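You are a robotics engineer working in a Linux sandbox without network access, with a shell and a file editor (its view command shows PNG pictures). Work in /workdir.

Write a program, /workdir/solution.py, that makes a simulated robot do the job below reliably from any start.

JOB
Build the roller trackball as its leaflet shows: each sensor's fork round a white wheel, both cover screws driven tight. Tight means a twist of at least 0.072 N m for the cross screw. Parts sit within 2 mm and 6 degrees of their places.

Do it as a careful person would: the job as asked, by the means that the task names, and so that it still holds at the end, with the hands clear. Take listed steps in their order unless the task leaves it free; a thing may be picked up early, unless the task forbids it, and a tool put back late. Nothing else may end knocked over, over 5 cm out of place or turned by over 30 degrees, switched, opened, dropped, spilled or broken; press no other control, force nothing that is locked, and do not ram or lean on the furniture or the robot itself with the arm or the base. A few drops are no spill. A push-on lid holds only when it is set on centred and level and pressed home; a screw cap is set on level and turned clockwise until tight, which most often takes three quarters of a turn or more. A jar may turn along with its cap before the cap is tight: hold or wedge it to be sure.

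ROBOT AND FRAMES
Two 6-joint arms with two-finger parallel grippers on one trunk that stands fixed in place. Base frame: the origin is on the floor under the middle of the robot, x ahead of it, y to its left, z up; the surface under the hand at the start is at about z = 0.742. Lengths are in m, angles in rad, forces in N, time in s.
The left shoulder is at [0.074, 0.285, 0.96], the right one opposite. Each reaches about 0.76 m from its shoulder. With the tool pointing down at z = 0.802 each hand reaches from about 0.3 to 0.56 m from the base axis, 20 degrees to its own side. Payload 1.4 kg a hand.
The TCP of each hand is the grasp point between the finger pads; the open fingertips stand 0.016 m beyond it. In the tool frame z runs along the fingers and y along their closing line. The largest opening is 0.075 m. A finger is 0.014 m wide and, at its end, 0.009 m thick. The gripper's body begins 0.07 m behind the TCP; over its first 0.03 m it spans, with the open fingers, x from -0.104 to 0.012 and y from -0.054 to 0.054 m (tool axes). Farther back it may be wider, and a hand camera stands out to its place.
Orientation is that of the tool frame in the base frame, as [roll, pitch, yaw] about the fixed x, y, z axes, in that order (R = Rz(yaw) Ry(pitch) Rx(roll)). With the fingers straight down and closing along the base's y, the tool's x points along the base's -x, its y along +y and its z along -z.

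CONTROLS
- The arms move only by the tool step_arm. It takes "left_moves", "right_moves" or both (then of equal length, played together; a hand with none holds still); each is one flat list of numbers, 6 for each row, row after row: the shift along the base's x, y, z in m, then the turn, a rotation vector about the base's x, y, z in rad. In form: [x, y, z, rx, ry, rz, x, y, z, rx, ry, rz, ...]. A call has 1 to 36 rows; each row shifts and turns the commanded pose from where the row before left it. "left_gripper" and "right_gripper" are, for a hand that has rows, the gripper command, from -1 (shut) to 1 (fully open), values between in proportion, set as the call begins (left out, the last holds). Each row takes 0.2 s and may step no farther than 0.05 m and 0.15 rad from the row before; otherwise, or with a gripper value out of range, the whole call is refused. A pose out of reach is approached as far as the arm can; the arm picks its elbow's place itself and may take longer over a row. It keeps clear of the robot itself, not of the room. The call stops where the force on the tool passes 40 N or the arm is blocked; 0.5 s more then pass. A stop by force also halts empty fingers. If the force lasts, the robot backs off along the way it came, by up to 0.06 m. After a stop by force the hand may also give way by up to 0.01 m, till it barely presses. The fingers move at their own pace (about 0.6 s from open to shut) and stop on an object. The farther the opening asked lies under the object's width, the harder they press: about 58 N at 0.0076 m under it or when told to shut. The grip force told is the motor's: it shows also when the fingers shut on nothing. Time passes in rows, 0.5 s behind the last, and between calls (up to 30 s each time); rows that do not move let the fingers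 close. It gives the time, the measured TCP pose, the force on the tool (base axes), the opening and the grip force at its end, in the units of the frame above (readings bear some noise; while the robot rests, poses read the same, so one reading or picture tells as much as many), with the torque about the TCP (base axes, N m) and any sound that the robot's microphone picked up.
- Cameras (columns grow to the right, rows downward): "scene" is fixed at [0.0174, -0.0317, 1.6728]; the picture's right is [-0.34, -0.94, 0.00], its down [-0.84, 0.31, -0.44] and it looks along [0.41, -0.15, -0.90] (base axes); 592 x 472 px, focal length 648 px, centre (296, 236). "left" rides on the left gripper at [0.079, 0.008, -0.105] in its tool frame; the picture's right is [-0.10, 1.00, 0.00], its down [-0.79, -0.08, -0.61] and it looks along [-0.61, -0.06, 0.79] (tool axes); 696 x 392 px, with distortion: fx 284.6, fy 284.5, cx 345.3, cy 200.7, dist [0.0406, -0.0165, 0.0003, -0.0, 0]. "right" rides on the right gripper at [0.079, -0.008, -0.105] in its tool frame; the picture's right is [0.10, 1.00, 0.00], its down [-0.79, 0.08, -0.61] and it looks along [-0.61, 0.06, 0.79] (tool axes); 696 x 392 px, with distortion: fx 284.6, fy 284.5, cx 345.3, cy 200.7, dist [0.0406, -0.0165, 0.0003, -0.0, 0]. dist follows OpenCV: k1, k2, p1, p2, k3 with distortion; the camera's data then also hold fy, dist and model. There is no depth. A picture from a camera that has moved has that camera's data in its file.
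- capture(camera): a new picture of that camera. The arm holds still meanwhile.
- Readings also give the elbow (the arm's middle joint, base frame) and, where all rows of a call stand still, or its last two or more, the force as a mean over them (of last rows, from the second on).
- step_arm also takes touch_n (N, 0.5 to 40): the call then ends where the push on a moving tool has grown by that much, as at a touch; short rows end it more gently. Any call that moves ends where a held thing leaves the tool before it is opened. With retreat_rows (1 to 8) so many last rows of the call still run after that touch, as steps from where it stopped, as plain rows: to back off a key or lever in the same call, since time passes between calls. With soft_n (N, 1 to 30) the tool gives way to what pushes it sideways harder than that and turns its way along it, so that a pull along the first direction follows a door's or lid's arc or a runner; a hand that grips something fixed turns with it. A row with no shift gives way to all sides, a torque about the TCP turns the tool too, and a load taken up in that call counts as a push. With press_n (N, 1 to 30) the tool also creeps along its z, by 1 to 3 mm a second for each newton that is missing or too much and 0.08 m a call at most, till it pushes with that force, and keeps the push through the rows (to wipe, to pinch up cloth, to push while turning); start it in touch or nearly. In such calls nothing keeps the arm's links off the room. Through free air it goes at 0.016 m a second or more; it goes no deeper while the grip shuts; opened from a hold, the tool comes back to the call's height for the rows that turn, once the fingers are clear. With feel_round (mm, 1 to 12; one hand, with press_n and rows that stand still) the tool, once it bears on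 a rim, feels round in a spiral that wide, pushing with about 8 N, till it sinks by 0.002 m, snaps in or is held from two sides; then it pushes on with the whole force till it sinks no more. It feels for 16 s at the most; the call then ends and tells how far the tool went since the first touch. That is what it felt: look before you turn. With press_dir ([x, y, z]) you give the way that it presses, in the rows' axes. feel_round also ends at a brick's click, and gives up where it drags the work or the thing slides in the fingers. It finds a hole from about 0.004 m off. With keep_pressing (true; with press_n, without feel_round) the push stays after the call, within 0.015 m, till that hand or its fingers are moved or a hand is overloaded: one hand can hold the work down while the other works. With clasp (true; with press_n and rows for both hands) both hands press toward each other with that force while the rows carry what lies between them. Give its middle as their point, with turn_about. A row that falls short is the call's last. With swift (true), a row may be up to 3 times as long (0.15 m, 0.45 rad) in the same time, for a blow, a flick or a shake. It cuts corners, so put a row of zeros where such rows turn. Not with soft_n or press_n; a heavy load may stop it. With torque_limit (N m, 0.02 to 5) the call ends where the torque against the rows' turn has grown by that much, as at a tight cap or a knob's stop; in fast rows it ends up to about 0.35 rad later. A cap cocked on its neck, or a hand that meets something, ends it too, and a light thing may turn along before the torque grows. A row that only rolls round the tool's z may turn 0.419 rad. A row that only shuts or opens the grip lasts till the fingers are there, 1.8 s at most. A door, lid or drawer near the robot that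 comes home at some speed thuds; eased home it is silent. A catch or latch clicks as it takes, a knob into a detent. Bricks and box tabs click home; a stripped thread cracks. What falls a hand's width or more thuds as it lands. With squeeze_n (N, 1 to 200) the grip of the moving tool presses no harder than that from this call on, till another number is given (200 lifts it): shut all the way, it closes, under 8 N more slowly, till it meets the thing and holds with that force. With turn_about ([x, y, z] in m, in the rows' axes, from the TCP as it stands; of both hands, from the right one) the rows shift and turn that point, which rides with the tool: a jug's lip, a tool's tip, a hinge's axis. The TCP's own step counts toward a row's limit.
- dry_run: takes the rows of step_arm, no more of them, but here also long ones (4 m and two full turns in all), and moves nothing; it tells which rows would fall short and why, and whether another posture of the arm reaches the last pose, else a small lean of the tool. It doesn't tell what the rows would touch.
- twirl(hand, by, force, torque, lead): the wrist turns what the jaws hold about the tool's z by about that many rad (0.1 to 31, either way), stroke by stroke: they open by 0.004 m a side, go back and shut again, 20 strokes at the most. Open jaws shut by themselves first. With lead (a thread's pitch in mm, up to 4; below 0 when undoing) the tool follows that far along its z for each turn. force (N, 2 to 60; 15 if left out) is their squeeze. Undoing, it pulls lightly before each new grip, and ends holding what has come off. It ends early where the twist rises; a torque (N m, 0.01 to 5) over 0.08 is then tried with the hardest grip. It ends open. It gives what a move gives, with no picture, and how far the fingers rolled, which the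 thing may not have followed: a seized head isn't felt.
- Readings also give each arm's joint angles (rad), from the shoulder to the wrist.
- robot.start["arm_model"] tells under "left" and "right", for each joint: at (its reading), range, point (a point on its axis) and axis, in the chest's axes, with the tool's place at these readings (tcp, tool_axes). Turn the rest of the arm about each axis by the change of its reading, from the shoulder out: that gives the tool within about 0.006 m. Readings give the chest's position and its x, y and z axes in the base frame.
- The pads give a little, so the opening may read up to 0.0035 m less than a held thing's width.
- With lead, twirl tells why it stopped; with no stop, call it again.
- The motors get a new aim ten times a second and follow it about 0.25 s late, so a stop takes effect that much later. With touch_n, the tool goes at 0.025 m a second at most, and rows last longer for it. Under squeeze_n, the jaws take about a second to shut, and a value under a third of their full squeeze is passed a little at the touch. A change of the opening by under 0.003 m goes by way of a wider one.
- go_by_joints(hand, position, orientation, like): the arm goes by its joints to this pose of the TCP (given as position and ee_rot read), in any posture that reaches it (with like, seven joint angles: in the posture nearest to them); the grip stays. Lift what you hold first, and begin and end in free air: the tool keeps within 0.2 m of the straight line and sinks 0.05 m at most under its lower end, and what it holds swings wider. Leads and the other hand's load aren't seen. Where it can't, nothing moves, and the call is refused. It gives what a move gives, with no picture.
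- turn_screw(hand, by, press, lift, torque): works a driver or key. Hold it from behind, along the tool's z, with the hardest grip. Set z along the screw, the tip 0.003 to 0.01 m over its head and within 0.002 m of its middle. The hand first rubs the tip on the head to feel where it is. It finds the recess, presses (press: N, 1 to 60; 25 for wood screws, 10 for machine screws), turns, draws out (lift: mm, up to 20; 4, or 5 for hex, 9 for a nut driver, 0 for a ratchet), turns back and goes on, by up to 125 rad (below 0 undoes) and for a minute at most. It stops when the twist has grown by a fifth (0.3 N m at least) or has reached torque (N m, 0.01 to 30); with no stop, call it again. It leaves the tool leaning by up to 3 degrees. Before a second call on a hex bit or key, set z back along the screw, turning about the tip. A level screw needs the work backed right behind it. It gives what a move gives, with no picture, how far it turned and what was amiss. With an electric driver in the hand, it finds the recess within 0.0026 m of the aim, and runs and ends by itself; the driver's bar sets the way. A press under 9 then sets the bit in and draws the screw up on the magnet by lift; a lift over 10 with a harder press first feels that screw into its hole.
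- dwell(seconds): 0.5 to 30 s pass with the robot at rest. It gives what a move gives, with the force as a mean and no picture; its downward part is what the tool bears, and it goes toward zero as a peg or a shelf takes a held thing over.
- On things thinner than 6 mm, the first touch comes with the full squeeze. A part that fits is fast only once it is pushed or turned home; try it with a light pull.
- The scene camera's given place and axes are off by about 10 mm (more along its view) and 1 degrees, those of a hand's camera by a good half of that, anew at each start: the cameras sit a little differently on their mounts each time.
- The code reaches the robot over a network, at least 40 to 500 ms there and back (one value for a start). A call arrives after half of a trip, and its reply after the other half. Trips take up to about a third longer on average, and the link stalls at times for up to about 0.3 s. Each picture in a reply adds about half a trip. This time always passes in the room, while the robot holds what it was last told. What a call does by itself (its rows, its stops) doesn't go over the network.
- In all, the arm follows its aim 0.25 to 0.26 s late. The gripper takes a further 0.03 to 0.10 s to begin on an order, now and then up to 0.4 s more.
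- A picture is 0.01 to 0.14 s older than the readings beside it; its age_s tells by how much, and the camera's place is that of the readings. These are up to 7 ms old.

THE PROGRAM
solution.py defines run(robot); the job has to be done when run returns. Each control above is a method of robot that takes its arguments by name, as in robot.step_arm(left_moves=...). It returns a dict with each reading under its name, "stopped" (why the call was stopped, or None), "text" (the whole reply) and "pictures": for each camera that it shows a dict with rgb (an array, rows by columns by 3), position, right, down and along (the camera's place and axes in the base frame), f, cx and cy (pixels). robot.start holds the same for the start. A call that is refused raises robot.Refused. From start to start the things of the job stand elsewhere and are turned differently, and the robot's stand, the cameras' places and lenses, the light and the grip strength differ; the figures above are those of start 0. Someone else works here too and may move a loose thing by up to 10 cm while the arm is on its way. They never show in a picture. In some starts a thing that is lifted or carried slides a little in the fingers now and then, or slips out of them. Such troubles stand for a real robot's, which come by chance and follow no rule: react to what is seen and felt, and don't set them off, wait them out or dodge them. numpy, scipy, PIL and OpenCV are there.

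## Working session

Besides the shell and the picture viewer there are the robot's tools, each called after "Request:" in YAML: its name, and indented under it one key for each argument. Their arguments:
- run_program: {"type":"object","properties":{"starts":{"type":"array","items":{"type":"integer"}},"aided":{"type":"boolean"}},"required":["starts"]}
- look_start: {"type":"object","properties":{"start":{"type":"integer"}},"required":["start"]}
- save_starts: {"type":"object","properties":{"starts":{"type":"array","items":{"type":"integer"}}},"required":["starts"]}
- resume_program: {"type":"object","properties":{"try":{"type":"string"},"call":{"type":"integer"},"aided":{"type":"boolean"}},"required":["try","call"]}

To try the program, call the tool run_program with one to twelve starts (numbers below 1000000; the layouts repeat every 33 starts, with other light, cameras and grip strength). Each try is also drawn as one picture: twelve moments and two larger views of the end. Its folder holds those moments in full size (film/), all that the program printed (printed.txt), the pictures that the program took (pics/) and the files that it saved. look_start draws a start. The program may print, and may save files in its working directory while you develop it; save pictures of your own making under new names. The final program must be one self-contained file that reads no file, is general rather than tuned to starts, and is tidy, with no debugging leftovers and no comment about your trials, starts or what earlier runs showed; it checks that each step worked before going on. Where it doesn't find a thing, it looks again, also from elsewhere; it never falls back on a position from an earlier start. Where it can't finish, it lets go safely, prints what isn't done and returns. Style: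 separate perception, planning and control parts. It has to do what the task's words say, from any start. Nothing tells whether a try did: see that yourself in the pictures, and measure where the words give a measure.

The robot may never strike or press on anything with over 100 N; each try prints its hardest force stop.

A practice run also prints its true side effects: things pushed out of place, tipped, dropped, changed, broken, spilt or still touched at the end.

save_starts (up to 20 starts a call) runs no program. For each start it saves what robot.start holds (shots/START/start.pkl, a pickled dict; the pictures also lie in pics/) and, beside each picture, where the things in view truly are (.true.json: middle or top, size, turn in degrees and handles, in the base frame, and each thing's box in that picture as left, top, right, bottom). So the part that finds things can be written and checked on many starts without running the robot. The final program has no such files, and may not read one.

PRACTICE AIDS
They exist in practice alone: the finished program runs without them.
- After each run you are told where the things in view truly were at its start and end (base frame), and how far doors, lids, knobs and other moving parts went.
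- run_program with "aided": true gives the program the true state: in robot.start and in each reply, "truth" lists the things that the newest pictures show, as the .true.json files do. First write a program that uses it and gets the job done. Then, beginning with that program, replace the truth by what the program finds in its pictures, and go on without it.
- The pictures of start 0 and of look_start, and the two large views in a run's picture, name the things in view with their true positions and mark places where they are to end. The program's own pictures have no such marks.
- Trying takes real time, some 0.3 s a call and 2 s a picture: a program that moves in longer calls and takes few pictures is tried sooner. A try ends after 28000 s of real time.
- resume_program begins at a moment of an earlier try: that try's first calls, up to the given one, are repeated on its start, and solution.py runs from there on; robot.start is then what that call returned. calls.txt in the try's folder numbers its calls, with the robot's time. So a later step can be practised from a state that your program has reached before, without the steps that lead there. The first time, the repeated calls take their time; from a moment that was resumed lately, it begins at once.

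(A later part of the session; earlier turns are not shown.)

```bash
cd /workdir && cat src/d_*.py src/e_*.py
```

```text
# ======================================================================================
# Perception
# ======================================================================================

class Picture:
    """A hand camera's picture, with its colours scaled so that the table has its usual tint."""

    def __init__(self, data, gain=np.ones(3)):
        self.rgb = data["rgb"].astype(np.float32) / 255 * np.float32(gain)
        self.focal = np.array([data["f"], data.get("fy", data["f"])])
        self.centre = np.array([data["cx"], data["cy"]])
        self.distortion = np.array(data.get("dist", np.zeros(5)), float)
        self.height, self.width = self.rgb.shape[:2]
        self.softened = {}

    def rebalance(self, gain):
        self.rgb, self.softened = self.rgb * np.float32(gain), {}

    def project(self, points):
        """Pixels of points that are given in the camera's frame."""
        x, y = np.moveaxis(points[..., :2] / np.maximum(points[..., 2:], 1e-3), -1, 0)
        k1, k2, p1, p2, k3 = self.distortion
        r2 = np.minimum(x * x + y * y, 3.0)
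        scale = 1 + r2 * (k1 + r2 * (k2 + r2 * k3))
        bent = np.stack([x * scale + 2 * p1 * x * y + p2 * (r2 + 2 * x * x),
                         y * scale + 2 * p2 * x * y + p1 * (r2 + 2 * y * y)], -1)
        return bent * self.focal + self.centre

    def rays(self, pixels):
        """Unit rays, in the camera's frame, through pixels."""
        pixels = np.asarray(pixels, float).reshape(-1, 2)
        rays = np.c_[(pixels - self.centre) / self.focal, np.ones(len(pixels))]
        for _ in range(4):
            rays[:, :2] += (pixels - self.project(rays)) / self.focal
        return unit(rays)

    def holds(self, pixels, margin=3):
        return ((pixels > margin) & (pixels < [self.width - 1 - margin, self.height - 1 - margin])).all(-1)

    def sample(self, pixels, blur=0.0):
        """Colours at a two-dimensional array of pixels."""
        if blur not in self.softened:
            self.softened[blur] = cv2.GaussianBlur(self.rgb, (0, 0), blur) if blur else self.rgb
        return cv2.remap(self.softened[blur], pixels.astype(np.float32), None, cv2.INTER_LINEAR,
                         borderMode=cv2.BORDER_REPLICATE)


def cast_into(bodies, rays, up):
    """Depth and expected colour along camera rays; bodies are (shape, pose in the camera's frame)."""
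    depth = np.full(len(rays), np.inf)
    colour = np.tile(COLOURS["table"], (len(rays), 1))
    for shape, frame in bodies:
        reach, piece, normal = shape.cast(inverse(frame)[:3, 3], rays @ frame[:3, :3])
        hit = reach < depth
        light = 0.55 + 0.45 * np.clip(normal[hit] @ (up @ frame[:3, :3]), 0, 1)
        depth[hit] = reach[hit]
        colour[hit] = np.array([COLOURS[name] for name in shape.materials])[piece[hit]] * light[:, None]
    return depth, colour


class Edges:
    """The edges that a shape should show in a picture, with the change of colour across each."""

    def __init__(self, picture, shape, frame, others, up):
        self.picture = picture
        index = shape.outline(inverse(frame)[:3, 3])
        points = apply(frame, shape.points[index])
        tangents = shape.tangents[index] @ frame[:3, :3].T
        sideways = np.cross(tangents, unit(points))
        keep = (points[:, 2] > 0.02) & picture.holds(picture.project(points)) & (np.linalg.norm(sideways, axis=1) > 0.2)
        index, points, tangents, sideways = index[keep], points[keep], tangents[keep], unit(sideways[keep])
        rays, count = unit(points), len(points)
        aside = sideways * 0.7 / picture.focal[0]
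        depth, colour = cast_into([(shape, frame)] + list(others),
                                  unit(np.vstack([rays, rays - aside, rays + aside])), up)
        before, after = colour[count:2 * count], colour[2 * count:]
        change = (after - before) / (0.25 + (after + before).mean(1, keepdims=True) / 2)
        change = change + 1.0 * (change - change.mean(1, keepdims=True))
        shiny = np.isnan(change[:, 0])
        depth = depth.reshape(3, count) - np.linalg.norm(points, axis=1)
        stepped = np.abs(np.minimum(depth[1], 1) - np.minimum(depth[2], 1)) > 1.5 * MM
        plain = np.isnan(before[:, 0]) != np.isnan(after[:, 0])
        keep = (depth[0] > -0.15 * MM) & np.where(shiny, stepped | plain, np.linalg.norm(change, axis=1) > 0.42)
        self.index, self.shiny = index[keep], shiny[keep]
        self.change = unit(np.where(shiny[:, None], 1.0, change)[keep])
        self.points = shape.points[self.index]
        self.pixels = picture.project(points[keep])
        along = unit(picture.project(points[keep] + 1e-4 * tangents[keep]) - self.pixels)
        self.normals = np.c_[-along[:, 1], along[:, 0]]
        flip = ((picture.project(points[keep] + 1e-4 * sideways[keep]) - self.pixels) * self.normals).sum(1) < 0
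        self.normals[flip] *= -1

    def response(self, reach, blur):
        """How well the picture shows each edge, at offsets along its normal."""
        offsets = np.arange(-reach - 1, reach + 1.01, 0.5)
        line = self.pixels[:, None] + offsets[None, :, None] * self.normals[:, None]
        along = self.normals[:, None, ::-1] * [1, -1]
        profile = sum(self.picture.sample(line + k * along, blur) for k in (-0.9, 0, 0.9)) / 3
        slope = (profile[:, 2:] - profile[:, :-2]) * (1 + blur) / (0.25 + profile.mean((1, 2)))[:, None, None]
        response = np.einsum("nkc,nc->nk", slope, self.change)
        response[self.shiny] = np.linalg.norm(slope[self.shiny], axis=2)
        return offsets[1:-1], response

    def search(self, reach, blur):
        """Finds each edge's nearest strong match: sets its offset (pixels) and its weight."""
        offsets, response = self.response(reach, blur)
        left, middle, right = response[:, :-2], response[:, 1:-1], response[:, 2:]
        merit = np.where((middle >= left) & (middle > right), np.clip(middle, 0, 0.6), 0)
        best = (merit * np.exp(-0.5 * (offsets[1:-1] / (0.7 * reach)) ** 2)).argmax(1)
        rows = np.arange(len(best))
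        left, middle, right = left[rows, best], middle[rows, best], right[rows, best]
        self.offsets = offsets[1:-1][best] + np.clip(0.25 * (right - left) / np.maximum(2 * middle - left - right, 1e-6), -0.5, 0.5)
        self.weights = np.clip((merit[rows, best] - 0.04) / 0.16, 0, 1)
        self.targets = self.pixels + self.offsets[:, None] * self.normals

    def best_shift(self, reach):
        """The shift of the whole outline, in pixels, at which the picture agrees with it most."""
        offsets, response = self.response(int(1.42 * reach) + 1, 1.0)
        response = np.clip(response, -0.1, 0.3)
        grid = np.array(list(itertools.product(np.arange(-reach, reach + 0.1), repeat=2)))
        column = np.rint((self.normals @ grid.T - offsets[0]) * 2).astype(int)
        merit = np.take_along_axis(response, column, 1).sum(0)
        return grid[(merit * (1 - 0.1 * (grid ** 2).sum(1) / reach ** 2)).argmax()]

    def misfit(self, frame):
        """Residuals (pixels) at a pose, and their derivatives by a step in the shape's own frame."""
        points = apply(frame, self.points)
        residuals = ((self.picture.project(points) - self.targets) * self.normals).sum(1)
        scaled = self.normals * self.picture.focal / points[:, 2:]
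        gradient = np.c_[scaled, -(scaled * points[:, :2]).sum(1) / points[:, 2]] @ frame[:3, :3]
        return residuals, np.c_[gradient, np.cross(self.points, gradient)]


class Fit:
    """A shape's pose in a camera's frame, how sure it is, and what share of its edges was found."""

    def __init__(self, frame, information=np.zeros((6, 6)), share=0.0, count=0):
        self.frame, self.information, self.share, self.count = frame, information, share, count


def fit_shape(picture, shape, guess, spread, others=(), up=None, reach=6, start=None):
    """Refines a guessed pose; spread is its uncertainty (six values or a covariance, own frame)."""
    up = guess[:3, 2] if up is None else up
    prior = np.linalg.inv(np.diag(np.square(spread)) if np.ndim(spread) == 1 else spread)
    frame, swell = guess if start is None else start, 0.0
    for stage, (width, blur) in enumerate([(4, 1.0), (2.5, 0.6), (1.5, 0.0), (1.5, 0.0)]):
        edges = Edges(picture, shape, frame, others, up)
        if len(edges.index) < 8:
            return Fit(guess)
        slid = np.zeros(len(edges.index))
        if stage == 0 and reach > 2:
            slide = edges.best_shift(reach)
            edges.pixels, slid = edges.pixels + slide, edges.normals @ slide
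        edges.search(width, blur)
        polarity = np.where(edges.shiny, 0, edges.change.sum(1) / np.sqrt(3))
        noise = 0.25 * np.sqrt(1 + len(edges.index) / 25) * (1 + blur)
        for iteration in range(5):
            residuals, slopes = edges.misfit(frame)
            residuals = residuals + swell * polarity
            judged = residuals + slid if iteration == 0 else residuals
            weights = edges.weights / (1 + (judged / (0.3 * width)) ** 2) ** 2 / noise ** 2
            slopes = np.c_[slopes, polarity]
            normal = slopes.T @ (slopes * weights[:, None])
            pull = slopes.T @ (residuals * weights) + np.r_[prior @ step_of(inverse(guess) @ frame), swell * 25]
            normal[6, 6] += 25
            information = normal[:6, :6] - np.outer(normal[6, :6], normal[6, :6]) / normal[6, 6]
            normal[:6, :6] += prior
            step = -np.linalg.solve(normal, pull)
            frame, swell = frame @ nudge(step), swell + step[6]
    found = edges.weights * (np.abs(residuals) < 0.8)
    return Fit(frame, information, found.mean() / shape.clarity, found.sum())


def refit(picture, shape, guess, spread, others, up, reach, start=None):
    """Fits once with a wide search and, where that was wide, again from its result."""
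    fit = fit_shape(picture, shape, guess, spread, others, up, reach, start)
    return fit_shape(picture, shape, guess, spread, others, up, 3, fit.frame) if reach > 4 else fit


class Thing:
    """A thing's shape and its pose, in the base frame or on the thing or hand that carries it."""

    lost, tight, grip = False, False, None

    def __init__(self, name, shape, frame, carrier=None):
        self.name, self.shape, self.frame, self.carrier = name, shape, frame, carrier

    def where(self):
        return self.frame if self.carrier is None else self.carrier.where() @ self.frame

    def root(self):
        """The thing on the table, or the hand, that bears this one."""
        return self.carrier.root() if isinstance(self.carrier, Thing) else self.carrier or self

    def hand_over(self, carrier):
        """Changes the carrier and keeps the place."""
        self.frame = self.where() if carrier is None else inverse(carrier.where()) @ self.where()
        self.carrier = carrier

    def hold(self, hand, grip, place):
        """Takes the thing as gripped at a place; the jaws centre and square what they close on."""
        offset = step_of(inverse(hand.where()) @ place @ grip.frame) * [1, 0, 1, 0, 1, self.shape in (COVER, HOUSING)]
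        self.carrier, self.frame, self.grip = hand, nudge(offset) @ inverse(grip.frame), grip

    def correct(self, step):
        self.frame = self.frame @ nudge(step)


class Hand:
    """Where a hand truly is: its joint readings, their errors, and its camera's true mount."""

    # A joint's error has a lasting part, a part that grows with its angle, and a passing part.
    LASTING = np.array([20, 30, 30, 50, 50, 60]) * 1e-3
    GROWING = np.array([25, 30, 30, 30, 30, 20]) * 1e-3
    PASSING = np.array([4, 6, 6, 6, 5, 5]) * 1e-3
    USUAL = np.array([0.5, 0.5, 1.6, 1.0, 1.57, 0.0])

    def __init__(self, name, start):
        self.name = name
        self.chain = Chain(start["arm_model"][name], np.array(start["chest position"]))
        self.errors = np.zeros(18)
        self.note(start)
        self.last_seen = self.read
        data = start["pictures"][name]
        axes = Rotation.from_matrix(np.array([data["right"], data["down"], data["along"]]).T).as_matrix()
        self.mount = inverse(self.chain.tool_at(self.read)) @ pose(data["position"], axes)
        self.mount_spread = None
        self.gain = np.ones(3)

    def note(self, reply):
        tool = pose(reply[self.name + "_position"], Rotation.from_euler("xyz", reply[self.name + "_ee_rot"]).as_matrix())
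        self.read, self.opening = self.chain.solve(tool), reply[self.name + "_width"]

    def true_of(self, read):
        return read + self.errors[:6] + self.errors[6:12] * (read - self.USUAL) + self.errors[12:]

    def read_of(self, joints):
        return (joints - self.errors[:6] - self.errors[12:] + self.errors[6:12] * self.USUAL) / (1 + self.errors[6:12])

    def joints(self):
        return self.true_of(self.read)

    def where(self):
        return self.chain.tool_at(self.joints())

    def shape(self):
        return jaws(round(self.opening / MM * 2) / 2)

    def correct(self, step):
        self.errors += step

    def calibrate(self, picture):
        """Works out the camera's mount from how it sees the fingers."""
        guess, spread, starts = inverse(self.mount), self.mount_spread, [(0, 3)]
        if spread is None:
            spread = adjoint(self.mount) @ np.diag(np.square([4e-3, 4e-3, 10e-3, 0.01, 0.01, 0.01])) @ adjoint(self.mount).T
            starts = [(depth, 30) for depth in range(-18, 19, 6)]
        fit = max((refit(picture, self.shape(), guess, spread, (), -guess[:3, 2], reach, shift(z=depth * MM) @ guess)
                   for depth, reach in starts), key=lambda fit: fit.share)
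        if fit.share > 0.52:
            self.mount = inverse(fit.frame)
            self.mount_spread = np.linalg.inv(np.linalg.inv(spread) + 0.5 * fit.information)


class View:
    """A picture together with the hand that took it and the readings of that moment."""

    def __init__(self, hand, picture):
        self.hand, self.picture = hand, picture
        self.read, self.jaws = hand.read, hand.shape()

    def open(self):
        return open_pixels(self)

    def tints(self):
        return tints_of(self)

    def joints(self):
        return self.hand.true_of(self.read)

    def camera(self):
        return self.hand.chain.tool_at(self.joints()) @ self.hand.mount

    def shows(self, points):
        """Which of some points lie in the picture and not behind the hand's own fingers."""
        local = apply(inverse(self.camera()), points)
        pixels = self.picture.project(local)[None].astype(np.float32)
        return (cv2.remap(self.open, pixels, None, cv2.INTER_NEAREST)[0] > 0) & (local[:, 2] > 0.02)


class World:
    """What the program believes: a Kalman filter over the arms' errors and the things on the table."""

    LYING = np.array([0, 0, 0.2 * MM, 0.1 * DEG, 0.1 * DEG, 0])

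    def __init__(self, start):
        self.hands = {name: Hand(name, start) for name in HANDS}
        self.things = {}
        self.slots = {}
        self.covariance = np.zeros((0, 0))
        for hand in self.hands.values():
            self.enrol(hand, np.r_[Hand.LASTING, Hand.GROWING, Hand.PASSING])

    def enrol(self, owner, spread):
        """Starts afresh the filter's estimate of a hand or a thing."""
        if owner not in self.slots:
            self.slots[owner] = np.arange(len(spread)) + len(self.covariance)
            self.covariance = np.pad(self.covariance, (0, len(spread)))
        slot = self.slots[owner]
        self.covariance[slot], self.covariance[:, slot] = 0, 0
        self.covariance[slot, slot] = np.square(spread)

    def set_down(self, thing, slack=5 * MM):
        """Takes a thing as lying on the table, about where it is believed to be."""
        thing.hand_over(None)
        self.things[thing.name], thing.lost = thing, False
        self.enrol(thing, np.hypot(self.LYING, [slack, slack, 0, 0, 0, slack * 10]))
        if thing.shape is DRIVER:
            self.loosen(thing, [0, 0, 1.5 * MM, 0, 2 * DEG, 0])
        if thing.shape is BALL:
            self.loosen(thing, [0, 0, 3 * MM, 0, 0, 0])

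    def loosen(self, thing, spread):
        slot = self.slots[thing]
        self.covariance[slot, slot] += np.square(spread)

    def turn_over(self, thing, angle):
        """Turns the frame of a thing on the table about its upright axis, and its uncertainty with it."""
        slot, back = self.slots[thing], adjoint(turn(z=-angle))
        thing.frame = thing.frame @ turn(z=angle)
        self.covariance[slot] = back @ self.covariance[slot]
        self.covariance[:, slot] = self.covariance[:, slot] @ back.T

    def age(self, view):
        """The passing part of an arm's errors fades as the arm moves on."""
        hand, slot = view.hand, self.slots[view.hand][12:]
        keep = np.exp(-np.abs(view.read - hand.last_seen).max() / 0.7 - 0.015)
        hand.last_seen = view.read
        hand.errors[12:] *= keep
        self.covariance[slot] *= keep
        self.covariance[:, slot] *= keep
        self.covariance[slot, slot] += (1 - keep ** 2) * Hand.PASSING ** 2

    def bodies(self, view, without=None):
        """Everything that may hide an edge, in the camera's frame."""
        back = inverse(view.camera())
        bodies = [(thing.shape, back @ thing.where()) for thing in self.things.values()
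                  if without is None or thing.name != without.name]
        bodies += [(hand.shape(), back @ hand.where()) for hand in self.hands.values() if hand is not view.hand]
        return bodies + [(view.jaws, inverse(view.hand.mount))]

    def sensitivity(self, view, thing):
        """How the thing's pose in the picture changes with each entry of the filter."""
        matrix = np.zeros((6, len(self.covariance)))
        if thing in self.slots:
            matrix[:, self.slots[thing]] = np.eye(6)
        chain, joints = view.hand.chain, view.joints()
        moving = adjoint(inverse(thing.frame) @ pose(chain.tool_at(joints)[:3, 3])) @ chain.jacobian(joints)
        matrix[:, self.slots[view.hand]] = -np.hstack([moving, moving * (view.read - Hand.USUAL), moving])
        return matrix

    def doubt(self, view, thing):
        """The covariance of a thing's pose in a picture, in the thing's own frame."""
        matrix = self.sensitivity(view, thing)
        return matrix @ self.covariance @ matrix.T + np.diag(np.square([0.1 * MM] * 3 + [0.05 * DEG] * 3))

    def match(self, view, thing, spread, start=None):
        """Fits a thing's shape to a picture, without changing any belief."""
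        back = inverse(view.camera())
        guess = back @ thing.where()
        doubt = np.sqrt(np.diag(spread)[:3].max()) if np.ndim(spread) == 2 else max(spread[:3])
        reach = int(np.clip(2.5 * doubt * view.picture.focal[0] / np.linalg.norm(guess[:3, 3]), 3, 16))
        return refit(view.picture, thing.shape, guess, spread, self.bodies(view, thing), back[:3, 2],
                     reach if start is None else 3, start)

    def observe(self, view, thing, start=None, least=0.45):
        """Updates the filter from a thing on the table; returns its fit if the picture shows it."""
        matrix, spread = self.sensitivity(view, thing), self.doubt(view, thing)
        fit = self.match(view, thing, spread, start)
        if fit.share < least or fit.count < 15:
            return None
        precision = np.linalg.inv(spread)
        gain = self.covariance @ matrix.T @ precision
        change = gain @ step_of(inverse(thing.frame) @ view.camera() @ fit.frame)
        self.covariance -= gain @ (spread - np.linalg.inv(precision + fit.information)) @ gain.T
        for owner, slot in self.slots.items():
            if getattr(owner, "carrier", None) is None:
                owner.correct(change[slot])
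        return fit

    def inspect(self, view, thing, spread, least=0.33):
        """Updates a thing's pose on its carrier; returns its fit if the picture shows it."""
        fit = self.match(view, thing, spread)
        if fit.share < least or fit.count < 10:
            return None
        thing.frame = inverse(thing.carrier.where()) @ view.camera() @ fit.frame
        return fit
```

```bash
cd /workdir && cat src/f_*.py src/g_*.py
```

```text
UNSEEN, BARE, DARK, PALE, BLUE, GREEN, RED, OTHER = range(8)
TINTS = dict(grey=DARK, black=DARK, ring=DARK, rubber=DARK, chrome=DARK, cream=PALE, white=PALE, blue=BLUE,
             handle=BLUE, green=GREEN, red=RED)
AGREEMENT = np.maximum(np.eye(8), 0.1)
AGREEMENT[BARE, BARE + 1:] = AGREEMENT[BARE + 1:, BARE] = -0.3
AGREEMENT[:, UNSEEN] = 0.2


class Grid:
    """Square cells over the part of the table that the arms can reach."""

    CORNER = np.array([0.05, -0.68])

    def __init__(self, cell):
        self.cell = cell
        self.size = (round(0.78 / cell), round(1.3 / cell))

    def places(self, cells):
        return self.CORNER + (np.asarray(cells) + 0.5) * self.cell

    def cells(self, places):
        index = ((np.asarray(places)[..., :2] - self.CORNER) / self.cell).astype(int)
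        return np.clip(index[..., 0], 0, self.size[0] - 1), np.clip(index[..., 1], 0, self.size[1] - 1)

    def disc(self, radius):
        return cv2.getStructuringElement(cv2.MORPH_ELLIPSE, (2 * round(radius / self.cell) + 1,) * 2)


CHART = Grid(3 * MM)


def silhouette(picture, bodies, margin, tint=None):
    """The pixels that bodies (shape, pose in the camera's frame) cover, or only their pieces of one tint."""
    mask = np.zeros((picture.height, picture.width), np.uint8)
    for shape, frame in bodies:
        for points, material in shape.pieces:
            points = apply(frame, points * MM)
            points = points[points[:, 2] > 0.01]
            if len(points) > 2 and tint in (None, TINTS.get(material)):
                pixels = np.clip(picture.project(points), -2000, 2000).round().astype(np.int32)
                cv2.fillConvexPoly(mask, cv2.convexHull(pixels), 1)
    return cv2.dilate(mask, np.ones((2 * margin + 1,) * 2, np.uint8)) > 0


def chart_of(view, image, height):
    """An image redrawn from above, as if all that it shows lay at one height over the table."""
    places = CHART.places(np.indices(CHART.size).reshape(2, -1).T)
    points = np.c_[places, np.full(len(places), TABLE + height)]
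    camera = view.camera()
    local = apply(inverse(camera), points)
    pixels = view.picture.project(local)
    steep = np.linalg.norm(places - camera[:2, 3], axis=1) < 2.0 * (camera[2, 3] - TABLE)
    pixels[~steep | (local[:, 2] < 0.5 * np.linalg.norm(local, axis=1))] = -1
    return cv2.remap(image, pixels.reshape(*CHART.size, 2).astype(np.float32), None, cv2.INTER_NEAREST)


def open_pixels(view):
    """A mask of the pixels that the camera's own hand leaves free."""
    mask = silhouette(view.picture, [(view.jaws, inverse(view.hand.mount))], 5)
    rows = np.flatnonzero(mask.mean(1) > 0.45)
    mask[rows[0] if len(rows) else -40:] = True
    return np.uint8(~mask)


def work_area(view):
    """The colours that a picture shows in the middle of the table."""
    rgb = chart_of(view, view.picture.rgb * view.open[..., None], 0)
    rows, columns = CHART.cells([(0.22, -0.5), (0.5, 0.3)])
    rgb = rgb[slice(*rows), slice(*columns)]
    return rgb[rgb.min(2) > 0.15]


def white_balance(views):
    """The gains that give the commonest colour in a camera's pictures the table's tint."""
    rgb = np.vstack([work_area(view) for view in views]) / COLOURS["table"]
    tint = np.log(rgb[:, [0, 2]] / rgb[:, 1:2])
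    counts, reds, blues = np.histogram2d(*tint.T, bins=60, range=[(-0.3, 0.3)] * 2)
    red, blue = np.unravel_index(cv2.GaussianBlur(counts, (0, 0), 2).argmax(), counts.shape)
    usual = tint[np.linalg.norm(tint - [reds[red], blues[blue]], axis=1) < 0.06].mean(0)
    return np.exp([-usual[0], 0, -usual[1]])


def tints_of(view):
    """Sorts the pixels of a picture from high up into a few classes of colour."""
    rgb = work_area(view) / COLOURS["table"]
    plain = rgb[np.abs(np.log(rgb / rgb[:, 1:2])).max(1) < 0.05, 1]
    table = COLOURS["table"] * (np.percentile(plain, 60) if len(plain) > 50 else 1.0)
    level = np.log(cv2.GaussianBlur(view.picture.rgb, (0, 0), 0.7) / table + 0.15)
    light, red, blue = level[..., 1], level[..., 0] - level[..., 1], level[..., 2] - level[..., 1]
    tints = np.select([view.open == 0, red > 0.55, (red < -0.18) & (blue < -0.15), (blue > 0.13) & (red < -0.06),
                       (red > 0.07) & (blue > -0.35) & (light > np.where(blue < -0.09, -0.5, 0.15)),
                       light < -0.8, np.abs(blue) > 0.16,
                       red > 0.04 + 0.04 * np.clip(light + 0.4, 0, 0.5)],
                      [UNSEEN, RED, GREEN, BLUE, PALE, DARK, OTHER, DARK], BARE)
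    return tints.astype(np.uint8)


@functools.lru_cache(maxsize=None)
def sketch(shape):
    """A shape from above: points on it and round it, their classes of colour, and their weights."""
    low, high = shape.corners.min(0) - 14 * MM, shape.corners.max(0) + 14 * MM
    places = np.array(list(itertools.product(*(np.arange(low[k], high[k], 3.5 * MM) for k in (0, 1)))))
    depth, piece, _ = shape.cast(50 * UP, unit(np.c_[places, np.full(len(places), -50)]))
    tints = np.array([TINTS.get(shape.materials[index], OTHER) if index >= 0 else BARE for index in piece])
    heights = 50 - depth[piece >= 0]
    gaps, nearest = cKDTree(places[piece >= 0]).query(places)
    keep = (tints != OTHER) & ((piece >= 0) | ((gaps > 6 * MM) & (gaps < 13 * MM)))
    weights = np.bincount(tints[keep])[tints[keep]] ** -0.5
    return np.c_[places, heights[nearest]][keep], tints[keep], weights / weights.sum()


def agreement(view, shape, frames):
    """How well a picture's colours agree with a shape at each of some poses."""
    points, expected, weights = sketch(shape)
    local = apply(inverse(view.camera()) @ np.array(frames), points)
    seen = cv2.remap(view.tints, view.picture.project(local).astype(np.float32), None, cv2.INTER_NEAREST)
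    return AGREEMENT[expected, seen] @ weights


def propose_large(view, shape, lying):
    """Poses at which a large shape's colours agree with the picture, the best first."""
    points, expected, weights = sketch(shape)
    chart = chart_of(view, view.tints, apply(lying, points)[:, 2].mean())
    layers = {tint: cv2.blur(np.float32(AGREEMENT[tint, chart]), (3, 3))[::2, ::2] for tint in set(expected)}
    half = int(np.linalg.norm(points[:, :2], axis=1).max() / (2 * CHART.cell)) + 1
    yaws, scores = np.arange(0, 360, 7.5) * DEG, []
    for yaw in yaws:
        cells = np.rint(apply(turn(z=yaw), points)[:, :2] / (2 * CHART.cell)).astype(int) + half
        scores.append(0)
        for tint, layer in layers.items():
            kernel = np.zeros((2 * half + 1,) * 2, np.float32)
            np.add.at(kernel, tuple(cells[expected == tint].T), weights[expected == tint])
            scores[-1] = scores[-1] + cv2.filter2D(layer, -1, kernel, borderType=cv2.BORDER_CONSTANT)
    scores, found = np.array(scores), []
    floor = max(0.42, 0.75 * scores.max())
    while len(found) < 4 and scores.max() > floor:
        index, row, column = np.unravel_index(scores.argmax(), scores.shape)
        scores[np.abs(wrap(yaws - yaws[index])) < 0.7, max(row - 10, 0):row + 11, max(column - 10, 0):column + 11] = 0
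        frame = flat(*CHART.places((2 * row, 2 * column)), yaws[index])
        for step in (5, 5, 2.5, 2.5):
            tries = [frame @ spot(x, y, 0, 0.7 * yaw) for x, y, yaw in itertools.product((0, -step, step), repeat=3)]
            frame = tries[agreement(view, shape, np.array(tries) @ lying).argmax()]
        found.append(frame @ lying)
    return found


def propose_small(view, tints, tint, height, areas):
    """Places, at a height over the table, of the blobs of one colour and of a fitting area."""
    _, _, stats, middles = cv2.connectedComponentsWithStats(cv2.dilate(np.uint8(tints == tint), np.ones((2, 2))))
    camera, found = view.camera(), []
    for (_, _, width, tall, area), middle in zip(stats[1:], middles[1:]):
        local = view.picture.rays(middle - 0.5)[0]
        ray = camera[:3, :3] @ local
        reach = (TABLE + height - camera[2, 3]) / min(ray[2], -1e-3)
        size = area * (reach / view.picture.focal[0]) ** 2 * local[2] ** 3
        if ray[2] < -0.42 and areas[0] < size / MM ** 2 < areas[1] and area > 0.3 * max(width, tall) ** 2:
            found.append(camera[:3, 3] + reach * ray)
    return found


def levelled(frame, lying=np.eye(4)):
    """The nearest pose at which a thing lies on the table in its usual way."""
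    frame = frame @ inverse(lying)
    return flat(*frame[:2, 3], yaw_of(frame)) @ lying


def footprint(thing):
    outline = np.int32(CHART.cells(apply(thing.where(), thing.shape.corners)))[::-1].T.copy()
    return cv2.fillConvexPoly(np.zeros(CHART.size, np.uint8), cv2.convexHull(outline), 1) > 0


def large_patches(mask, area):
    _, labels, stats, _ = cv2.connectedComponentsWithStats(np.uint8(mask))
    return (labels > 0) & (stats[labels, cv2.CC_STAT_AREA] * CHART.cell ** 2 > area)


class Survey:
    """Finds the things of the job in views from high up, and charts whatever else is in the way."""

    PROPOSED = np.diag(np.square([5 * MM, 5 * MM, 1 * MM, 0.2 * DEG, 0.5 * DEG, 4 * DEG]))

    def __init__(self, world):
        self.world, self.views = world, []
        self.heights = np.zeros(CHART.size)
        self.bare = np.zeros(CHART.size, bool)
        self.wanted = [Thing("housing", HOUSING, None), Thing("cover", COVER, None),
                       Thing("rest", LOADED_REST, None), Thing("driver", DRIVER, None)]

    def take_in(self, views):
        """Works through a new set of views."""
        self.views = views
        for hand in self.world.hands.values():
            own = [view for view in views if view.hand is hand]
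            if own and hand.mount_spread is None:
                hand.gain = white_balance(own)
                for view in own:
                    view.picture.rebalance(hand.gain)
                    hand.calibrate(view.picture)
                    del view.open
        unseen = set(self.wanted)
        for least, things in ((0.62, self.wanted), (0.47, unseen)):
            for view in views if things else ():
                self.world.age(view)
                unseen -= {thing for thing in list(things) if self.sight(view, thing, least)}
        for cover in self.wanted:
            if cover.shape is COVER and cover not in unseen and self.hole_shade(cover, np.pi / 2) < self.hole_shade(cover, 0):
                self.world.turn_over(cover, np.pi / 2)
        return [thing.name for thing in unseen]

    def hole_shade(self, cover, angle):
        """How light the views are where the cover's holes would be, were it turned by an angle."""
        holes = apply(cover.where() @ turn(z=angle), np.c_[SCREW_HOLES, (23.1, 23.1)] * MM)
        around = np.array(list(itertools.product(np.arange(-3, 3.1) * MM, np.arange(-3, 3.1) * MM, [0])))
        shades = [view.picture.sample(view.picture.project(apply(inverse(view.camera()), hole + around * scale))[None]).mean(-1)
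                  for view in self.views for hole in holes[view.shows(holes)] for scale in (1, 3)]
        return np.median([near.min() / np.median(wide) for near, wide in zip(shades[::2], shades[1::2])] or [1])

    def sight(self, view, thing, least):
        """Looks for a large thing where it is believed to be, then all over the picture."""
        world, known = self.world, thing.name in self.world.things
        if known:
            doubt = world.doubt(view, thing)
            if view.shows(apply(thing.where(), thing.shape.points)).mean() < 0.3 and not thing.lost:
                return False
            if np.diag(doubt)[:2].max() < (9 * MM) ** 2 and world.observe(view, thing, least=least - 0.08):
                return True
        lying = LYING_DRIVER if thing.shape is DRIVER else np.eye(4)
        trials = [Thing(thing.name, thing.shape, frame) for frame in propose_large(view, thing.shape, lying)]
        fits = [world.match(view, trial, world.doubt(view, trial) + self.PROPOSED) for trial in trials]
        fit = max(fits, key=lambda fit: fit.share * np.sqrt(fit.count), default=None)
        if fit is None or fit.share < least or fit.count < 130:
            return False
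        frame = view.camera() @ fit.frame
        if known and thing.shape is COVER and abs(wrap(yaw_of(frame) - yaw_of(thing.frame))) > 0.8:
            frame = frame @ turn(z=np.pi / 2 * np.round((yaw_of(thing.frame) - yaw_of(frame)) / (np.pi / 2)))
        step = step_of(inverse(thing.frame) @ frame) if known else None
        if not known or step @ np.linalg.solve(doubt + self.PROPOSED, step) > 25:
            thing.frame = levelled(frame, lying)
            world.set_down(thing, 0.05)
        return world.observe(view, thing, inverse(view.camera()) @ frame, least - 0.08) is not None

    def unexplained(self, view, tint=None):
        """A picture's classes of colour, without the pixels in which known things (or their pieces of a tint) show."""
        return np.where(silhouette(view.picture, self.world.bodies(view), 4, tint), np.uint8(UNSEEN), view.tints)

    def blobs(self, tint, height, areas):
        """Places where the views agree on a blob of one colour that no known thing explains, the surest first."""
        sightings, charts = [], []
        for view in self.views:
            tints = self.unexplained(view, tint)
            sightings += propose_small(view, tints, tint, height, areas)
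            charts.append(chart_of(view, tints, height))
        ranked = []
        while sightings:
            gaps = np.linalg.norm(np.array(sightings)[:, None] - sightings, axis=2)
            gaps = gaps[(gaps < 12 * MM).sum(1).argmax()]
            place = np.median(np.array(sightings)[gaps < 12 * MM], 0)
            open_views = sum(chart[CHART.cells(place)] != UNSEEN for chart in charts)
            ranked.append(((gaps < 12 * MM).sum() / (open_views + 1.5), place))
            sightings = [sighting for sighting, gap in zip(sightings, gaps) if gap > 20 * MM]
        return [place for merit, place in sorted(ranked, key=lambda entry: -entry[0]) if merit > 0.12]

    def identify(self, view, shape, place, lyings=(np.eye(4),)):
        """The best fit of a small shape near a place, over its yaws and its ways of lying."""
        trials = [Thing("unknown", shape, flat(*place[:2], yaw * DEG) @ lying)
                  for lying in lyings for yaw in range(0, 360, 360 if shape is BALL else 20)]
        spread = np.diag(np.square([5 * MM, 5 * MM, 4 * MM if shape is BALL else 1 * MM, 1 * DEG, 1 * DEG, 10 * DEG]))
        return max((self.world.match(view, trial, spread) for trial in trials), key=lambda fit: fit.share * np.sqrt(fit.count))

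    def chart(self):
        """Charts the bare table, and how high the things may be that hide the rest of it."""
        bare, busy = np.zeros(CHART.size, bool), np.zeros(CHART.size, bool)
        for view in self.views:
            chart = chart_of(view, self.unexplained(view), 0)
            bare |= cv2.morphologyEx(np.uint8(chart == BARE), cv2.MORPH_OPEN, CHART.disc(9 * MM)) > 0
            busy |= chart > BARE
        for thing in self.world.things.values():
            bare |= cv2.dilate(np.uint8(footprint(thing)), CHART.disc(12 * MM)) > 0
        far = CHART.places(np.indices(CHART.size).transpose(1, 2, 0))[..., 0] > 0.62
        bare &= ~far | large_patches(bare, 0.01)
        solid = np.uint8((busy | far) & ~bare & (np.cumsum(bare, 0) > 8))
        solid = cv2.morphologyEx(solid, cv2.MORPH_OPEN, CHART.disc(12 * MM))
        depth = cv2.distanceTransform(solid, cv2.DIST_L2, 5) * CHART.cell
        signs = large_patches(solid & far, 0.02)
        for row in range(len(signs) - 2, 0, -1):
            signs[row] |= signs[row + 1] & (solid[row] > 0)
        depth = np.maximum(depth, np.cumsum(signs, 0) * CHART.cell)
        self.heights = np.minimum(np.maximum(np.minimum(6 * depth, 0.04), 2.75 * depth), 0.27)
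        self.bare = bare
```

```bash
cd /workdir && cat src/h_*.py
```

```text
# ======================================================================================
# Planning
# ======================================================================================

class Trouble(Exception):
    """A step cannot go on as planned."""


def tool_down(x, y, z, yaw=0.0, pitch=0.0):
    """A tool's pose with the fingers down; a pitch (degrees) swings them away from the camera's side."""
    return flat(x, y, yaw * DEG, z) @ turn(y=np.pi - pitch * DEG)


def lattice(xs, ys, zs, spacing):
    """Points on the faces of a box, no farther apart than a spacing (all in mm), the face at its greatest z first."""
    axes = [np.linspace(high, low, int(abs(high - low) / spacing) + 2) for low, high in (zs, ys, xs)]
    points = np.array(list(itertools.product(*axes)))[:, ::-1]
    return points[((points == points.min(0)) | (points == points.max(0))).any(1)] * MM


@functools.lru_cache(maxsize=None)
def finger_skin(opening):
    """Points on the solid of the fingers, which is stepped and stouter than they look, at an opening in mm."""
    steps = [((-7, 6.5), 9.4, (8, 16), 3.5), ((-35, 6), 9.4, (4, 8), 3.5), ((-35, 6), 9.4, (-12, -4), 8),
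             ((-55, 6), 18.2, (-20, -12.5), 7), ((-92, 6), 24.4, (-56, -33), 13)]
    return np.vstack([lattice(xs, (way * opening / 2, way * (opening / 2 + thickness)), zs, spacing)
                      for xs, thickness, zs, spacing in steps for way in (1, -1)])


@functools.lru_cache(maxsize=None)
def body_skin(name):
    """Points on a hand's body, its wrist and its camera, in the tool's frame."""
    camera = lattice((54, 104), np.array([-25, 25]) + (8 if name == "left" else -8), (-130, -80), 26)
    return np.vstack([lattice((-104, 12), (-54, 54), (-100, -62), 25), lattice((-100, 45), (-60, 60), (-135, -100), 40),
                      lattice((-84, -4), (-40, 40), (-200, -135), 42), camera])


def hand_skin(name, opening):
    return np.vstack([finger_skin(opening), body_skin(name)])


class Grip:
    """A way to hold a thing: the tool's pose in its frame, and its width between the pads."""

    def __init__(self, frame, width, opening, cost=0.0):
        self.frame, self.width, self.opening, self.cost = frame, width, opening, cost


def pinch(point, depth, yaw, pitch, tilt=0.0):
    """The tool's pose that pinches a point (mm), with the fingertips reaching a depth below it."""
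    along = 15 - (depth - 5 * abs(np.sin(pitch * DEG))) / np.cos(pitch * DEG)
    return spot(*point, yaw) @ turn(x=tilt * DEG) @ turn(y=np.pi - pitch * DEG) @ spot(1, 0, -along)


@functools.lru_cache(maxsize=None)
def grips_of(shape):
    """The grips from above on each kind of part."""
    pitches, round_about = (-10, 0, 10, 20, 30, 40), range(0, 360, 15)
    if shape in (ENCODER, IDLER):
        grips = [(pinch((0, 0, 0), 4.5, yaw, pitch, tilt), 11.6, 7, abs(tilt) / 40)
                 for yaw in (0, 180) for pitch in pitches for tilt in (-24, -12, 0, 12, 24)]
    elif shape is SENSOR:
        grips = [(pinch((0, 0, 27.9 - reach / 2), reach / 2, yaw, pitch), 16 if yaw % 180 else 9.6, 7, (11 - reach) / 5)
                 for yaw in range(0, 360, 90) for pitch in pitches for reach in (7.5, 11)]
    elif shape is BALL:
        grips = [(pinch((0, 0, 0), 8, yaw, pitch), 50.4, 12, 0) for yaw in round_about for pitch in pitches]
    elif shape is COVER:
        grips = [(pinch((0, 0, 28.2), 3.0, yaw, pitch), 57.8, 10, 1 - np.cos(4 * yaw * DEG))
                 for yaw in round_about for pitch in pitches[:-1]]
    elif shape is SCREW:
        grips = [(pinch((0, 0, -2), 4, yaw, pitch), 9, 8, 0) for yaw in round_about for pitch in pitches]
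    elif shape is DRIVER:
        grips = [(pinch((-18, 0, 0), 7, 0, pitch), 26.5, 16, 0) for pitch in (-22, -15, -8, 0)]
    else:
        grips = [(pinch((*hole, 34.5), 5.5, yaw, pitch), 14, 10, 2 - 2 * abs(np.cos((yaw - 45) * DEG)))
                 for hole in SCREW_HOLES for yaw in round_about for pitch in pitches[:-1]]
    return [Grip(frame, width * MM, (width + margin) * MM, cost) for frame, width, margin, cost in grips
            if shape.gap(apply(frame, finger_skin(round(width + 2))), 2 * MM).min() > 0.6 * MM]


# Held aslant like this, the screwdriver points at the wrist, which then stays in place while it turns the screwdriver.
DRIVING_GRIP = Grip(spot(-50, 0, 0) @ turn(y=np.pi / 2) @ turn(z=np.pi / 2) @ turn(y=-14.2 * DEG) @ spot(2, 0, 0), 30 * MM, 52 * MM)


def symmetries_of(shape):
    """The turns of a part that make no difference to how it sits."""
    spins = [turn(x=tilt * DEG) for tilt in (-24, -12, 0, 12, 24)]
    if shape in (ENCODER, IDLER):
        return spins + [turn(z=np.pi) @ spin for spin in spins if shape is IDLER]
    return [turn(z=yaw * DEG) for yaw in range(0, 360, {BALL: 15, SCREW: 15, COVER: 180}.get(shape, 360))]


class Planner:
    """Judges poses by reach and clearance, and chooses grips and ways."""

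    ROOM = 14 * MM
    HOVER = 35 * MM
    SCREW_REACH = 0.385

    def __init__(self, world, survey):
        self.world, self.survey = world, survey

    def clearance(self, points, skipped=()):
        """For each set of points, the least distance from the table and from the things on it."""
        cloud = points.reshape(-1, 3)
        heights = self.survey.heights[CHART.cells(cloud)]
        gaps = np.minimum((cloud[:, 2] - TABLE - heights) * np.where(heights > 0.04, 0.35, 1), self.ROOM)
        low = np.flatnonzero(cloud[:, 2] < TABLE + 0.09)
        for thing in self.world.things.values():
            if not isinstance(thing.root(), Hand) and thing not in skipped and thing.carrier not in skipped:
                gaps[low] = np.minimum(gaps[low], thing.shape.gap(apply(inverse(thing.where()), cloud[low]), self.ROOM))
        return gaps.reshape(points.shape[:-1]).min(-1)

    def reach_cost(self, hand, joints):
        """Grows toward the joints' limits and toward the robot's own stand; infinite beyond them."""
        read = hand.read_of(joints)
        leeway, costs = hand.chain.leeway(read), np.full(joints.shape[:-1], np.inf)
        within = leeway > 0.06
        points = apply(hand.chain.tool_at(read[within]), np.vstack([finger_skin(75)[::40], body_skin(hand.name)[::2]]))
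        stand = np.maximum(points[..., 0] - 0.17, points[..., 2] - 0.862).min(-1)
        costs[within] = (np.maximum(0.3 - leeway[within], 0) / 0.15) ** 2 \
            + np.where(stand > 0.008, (np.maximum(0.025 - stand, 0) / 0.012) ** 2, np.inf)
        return costs

    def ease(self, hand, tools, lift=HOVER):
        """The cost of reaching each of some tool poses from a height above it."""
        joints = hand.chain.solve(tools)
        costs = self.reach_cost(hand, joints)
        within = np.isfinite(costs)
        costs[within] = np.maximum(costs[within], self.reach_cost(hand, hand.chain.solve(shift(z=lift) @ tools[within])))
        return costs + (1 + tools[..., 2, 2]) * 8 + 0.15 * joints[..., 5] ** 2

    def room_cost(self, hand, tool, grip, thing):
        """The cost of the narrow places round a hand that takes or leaves a thing."""
        cloud = np.vstack([finger_skin(round(grip.width / MM)), hand_skin(hand.name, round(grip.opening / MM))])
        room = self.clearance(apply(tool, cloud), (thing,))
        return (max(6 * MM - room, 0) / (2 * MM)) ** 2 if room > 0.5 * MM else np.inf

    def takings(self, thing, hands=HANDS):
        """The (cost, hand, grip) by which a thing can be taken, or the grip that holds it now."""
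        if isinstance(thing.carrier, Hand):
            return [(0.0, thing.carrier, Grip(inverse(thing.frame), thing.grip.width, thing.grip.opening))]
        grips = grips_of(thing.shape)
        tools = thing.where() @ np.array([grip.frame for grip in grips])
        found = [(cost + grip.cost + self.room_cost(hand, tool, grip, thing), hand, grip)
                 for hand in (self.world.hands[name] for name in hands)
                 for cost, tool, grip in zip(self.ease(hand, tools), tools, grips) if cost < 12]
        return [taking for taking in found if np.isfinite(taking[0])]

    def transfer(self, thing, seats, extra=0.0, lift=HOVER, hands=HANDS):
        """The best (cost, hand, grip, seat's index) for bringing a thing to one of some seats."""
        seats = np.array(seats)
        options = [(cost, hand, grip, index) for taking, hand, grip in self.takings(thing, hands)
                   for index, cost in enumerate(taking + extra + self.ease(hand, seats @ grip.frame, lift)) if cost < np.inf]
        best = (np.inf, None, None, None)
        for cost, hand, grip, index in sorted(options, key=lambda option: option[0])[:400]:
            if cost < best[0] - 0.3:
                cost += self.room_cost(hand, seats[index] @ grip.frame, grip, thing)
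                best = min(best, (cost, hand, grip, index), key=lambda option: option[0])
        return best

    def free_poses(self, thing, places, yaws, margin):
        """The level poses, of some places and yaws, at which a thing has bare table under and round it."""
        free = self.survey.bare & (self.survey.heights == 0)
        for other in self.world.things.values():
            if other.carrier is None and other is not thing:
                free &= ~footprint(other)
        low, high = thing.shape.corners.min(0) - margin, thing.shape.corners.max(0) + margin
        base = np.array([(x, y, 0) for x in np.linspace(low[0], high[0], 17) for y in np.linspace(low[1], high[1], 17)])
        poses = np.array([flat(*place, yaw) for place in places for yaw in yaws])
        return poses[free[CHART.cells(apply(poses, base))].all(1)]

    def relay(self, thing, seat):
        """Where to stand a part down so that it can be taken anew by a grip that suits its seat."""
        places = itertools.product(np.arange(0.26, 0.47, 0.025), np.arange(-0.36, 0.15, 0.025))
        poses = self.free_poses(thing, places, np.arange(0, 360, 30) * DEG, 20 * MM)
        onward = np.full(len(poses), np.inf)
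        for hand, grip in itertools.product(self.world.hands.values(), grips_of(thing.shape)):
            cost = grip.cost + self.ease(hand, (seat @ grip.frame)[None])[0]
            if cost < 6 and len(poses):
                cost += self.room_cost(hand, seat @ grip.frame, grip, thing)
                onward = np.minimum(onward, cost + self.ease(hand, poses @ grip.frame))
        if not np.isfinite(onward).any():
            raise Trouble(f"no place to regrip the {thing.name}")
        return poses, onward + np.linalg.norm(poses[:, :2, 3] - thing.where()[:2, 3], axis=1) * 2

    def fitting_costs(self, thing, seat, moves):
        """The cost of bringing a part to its seat, for each of some ways in which the housing may be moved."""
        costs = np.full(len(moves), np.inf)
        takings = sorted(self.takings(thing), key=lambda taking: taking[0])
        for name in HANDS:
            hand, options = self.world.hands[name], []
            for cost, _, grip in [taking for taking in takings if taking[1] is hand][:16]:
                for symmetry in symmetries_of(thing.shape):
                    tool = seat @ symmetry @ grip.frame
                    options.append((cost + self.room_cost(hand, tool, grip, thing), tool))
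            for cost, tool in sorted(options, key=lambda option: option[0])[:30]:
                open_to_gain = cost < costs
                costs[open_to_gain] = np.minimum(costs[open_to_gain], cost + self.ease(hand, moves[open_to_gain] @ tool))
        return costs

    def stations(self, housing, groups):
        """Poses for the housing, its own first, and what the job costs at each; groups are (parts, seats)."""
        here = housing.where()
        places = [here[:2, 3], *itertools.product(np.arange(0.27, 0.42, 0.02), np.arange(-0.26, 0.0, 0.02))]
        poses = self.free_poses(housing, places, yaw_of(here) + np.arange(0, 360, 15) * DEG, 5 * MM)
        poses = np.array([here] + [here @ turn(z=k * np.pi / 2) for k in (1, 2, 3)] + list(poses[::1 + len(poses) // 400]))
        costs = (np.maximum(self.screw_reach(poses) - self.SCREW_REACH, 0) / 0.018) ** 2
        for parts, seats in groups:
            table = [[np.minimum(self.fitting_costs(part, here @ seat, poses @ inverse(here)), 8 if part.shape is SENSOR else 50)
                      for seat in seats] for part in parts]
            costs += np.min([sum(row[index] for row, index in zip(table, order))
                             for order in itertools.permutations(range(len(seats)), len(parts))], 0)
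        return poses, costs

    def screw_reach(self, poses):
        """How far the farther screw is from the right arm's base, for poses of the housing."""
        holes = apply(poses, np.c_[SCREW_HOLES, (0, 0)] * MM)
        return np.linalg.norm((holes - self.world.hands["right"].chain.base)[..., :2], axis=-1).max(-1)

    def vantage(self, place):
        """The hand, and its pose, for a close look at a place."""
        sights = [(x, z, yaw, pitch) for x in (0, 35, 70) for z in (60, 95, 130) for yaw in range(0, 360, 30)
                  for pitch in (-10, 10, 30)]
        tools = np.array([tool_down(*place, yaw, pitch) @ spot(-x, 0, -z) for x, z, yaw, pitch in sights])
        options = [(cost + z / 25 + x / 70 + 0.5 * (hand.name == "left"), hand, tool) for hand in self.world.hands.values()
                   for cost, tool, (x, z, _, _) in zip(self.ease(hand, tools, 0), tools, sights) if cost < np.inf]
        for _, hand, tool in sorted(options, key=lambda option: option[0]):
            if self.clearance(apply(tool, hand_skin(hand.name, 75))) > 0.9 * self.ROOM:
                return hand, tool
        raise Trouble("a place is out of sight")

    def lifted(self, hand, joints, height):
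        """Joint angles that raise the tool, drawing it in toward the shoulder where the reach needs it."""
        tool = hand.chain.tool_at(joints)
        inward = unit((hand.chain.base - tool[:3, 3]) * [1, 1, 0])
        ways = [(1, 0), (1, 0.4), (1, 0.8), (1, 1.4), (0.5, 0.7), (0.5, 1.4), (0.2, 0.6), (0, 0)]
        tries = hand.chain.solve(np.array([pose(height * (up * UP + share * inward)) @ tool for up, share in ways]))
        return tries[(np.minimum(self.reach_cost(hand, tries), 50) + [0, 0.5, 1, 1.5, 4, 5, 8, 12]
                      + 100 * (hand.chain.leeway(hand.read_of(tries)) < 0)).argmin()]

    def driving(self, hand, tip, place):
        """The tool's pose, at the start of half a turn, that has a held driver's tip at a place and the wrist over it."""
        outward, axis = place - hand.chain.base, unit(tip - hand.chain.wrist)
        upright = tool_down(*place, np.arctan2(outward[1], outward[0]) / DEG + 90)
        return upright @ turn(*np.cross(axis, UP) / np.sinc(np.arccos(axis[2]) / np.pi)) @ pose(-tip)

    def way(self, hand, goal):
        """Joint angles to pass through, from where a hand is to a goal, clear of everything."""
        if hand.chain.leeway(hand.read_of(goal)) < -0.02:
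            raise Trouble(f"the {hand.name} hand cannot reach that far")
        start, opening = hand.joints(), round(hand.opening / MM)
        cloud = [hand_skin(hand.name, opening)[::2]]
        cloud += [apply(thing.frame, thing.shape.points[::1 + len(thing.shape.points) // 150])
                  for thing in self.world.things.values() if thing.carrier is hand]
        home = hand.chain.solve(pose(hand.chain.base) @ turn(z=(start[0] + goal[0]) / 2) @ tool_down(0.29, 0, 0.93))
        home[5] = (start[5] + goal[5]) / 2
        best, least = None, np.inf
        for height, detour in itertools.chain(itertools.product((0, 0.03, 0.06, 0.1), [[]]), [(0.04, [home])]):
            stations = [start, self.lifted(hand, start, height), *detour, self.lifted(hand, goal, height), goal] \
                if height else [start, goal]
            path = np.vstack([np.linspace(a, b, 3 + int(np.abs(b - a).max() / 0.06)) for a, b in zip(stations, stations[1:])])
            room = self.clearance(apply(hand.chain.tool_at(path), np.vstack(cloud)))
            allowed = min(room[0], room[-1], self.ROOM)
            cost = 20 * height + len(detour) + np.maximum(allowed - room, 0).max() / (2 * MM) \
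                + 100 * np.isinf(self.reach_cost(hand, path[2:-1])).any() + 100 * (room.min() < min(allowed, 2 * MM) - MM)
            if cost < least:
                best, least = stations[1:], cost
            if least <= 20 * (height + 0.03):
                break
        if least > 100:
            raise Trouble(f"no clear way for the {hand.name} hand")
        return best
```

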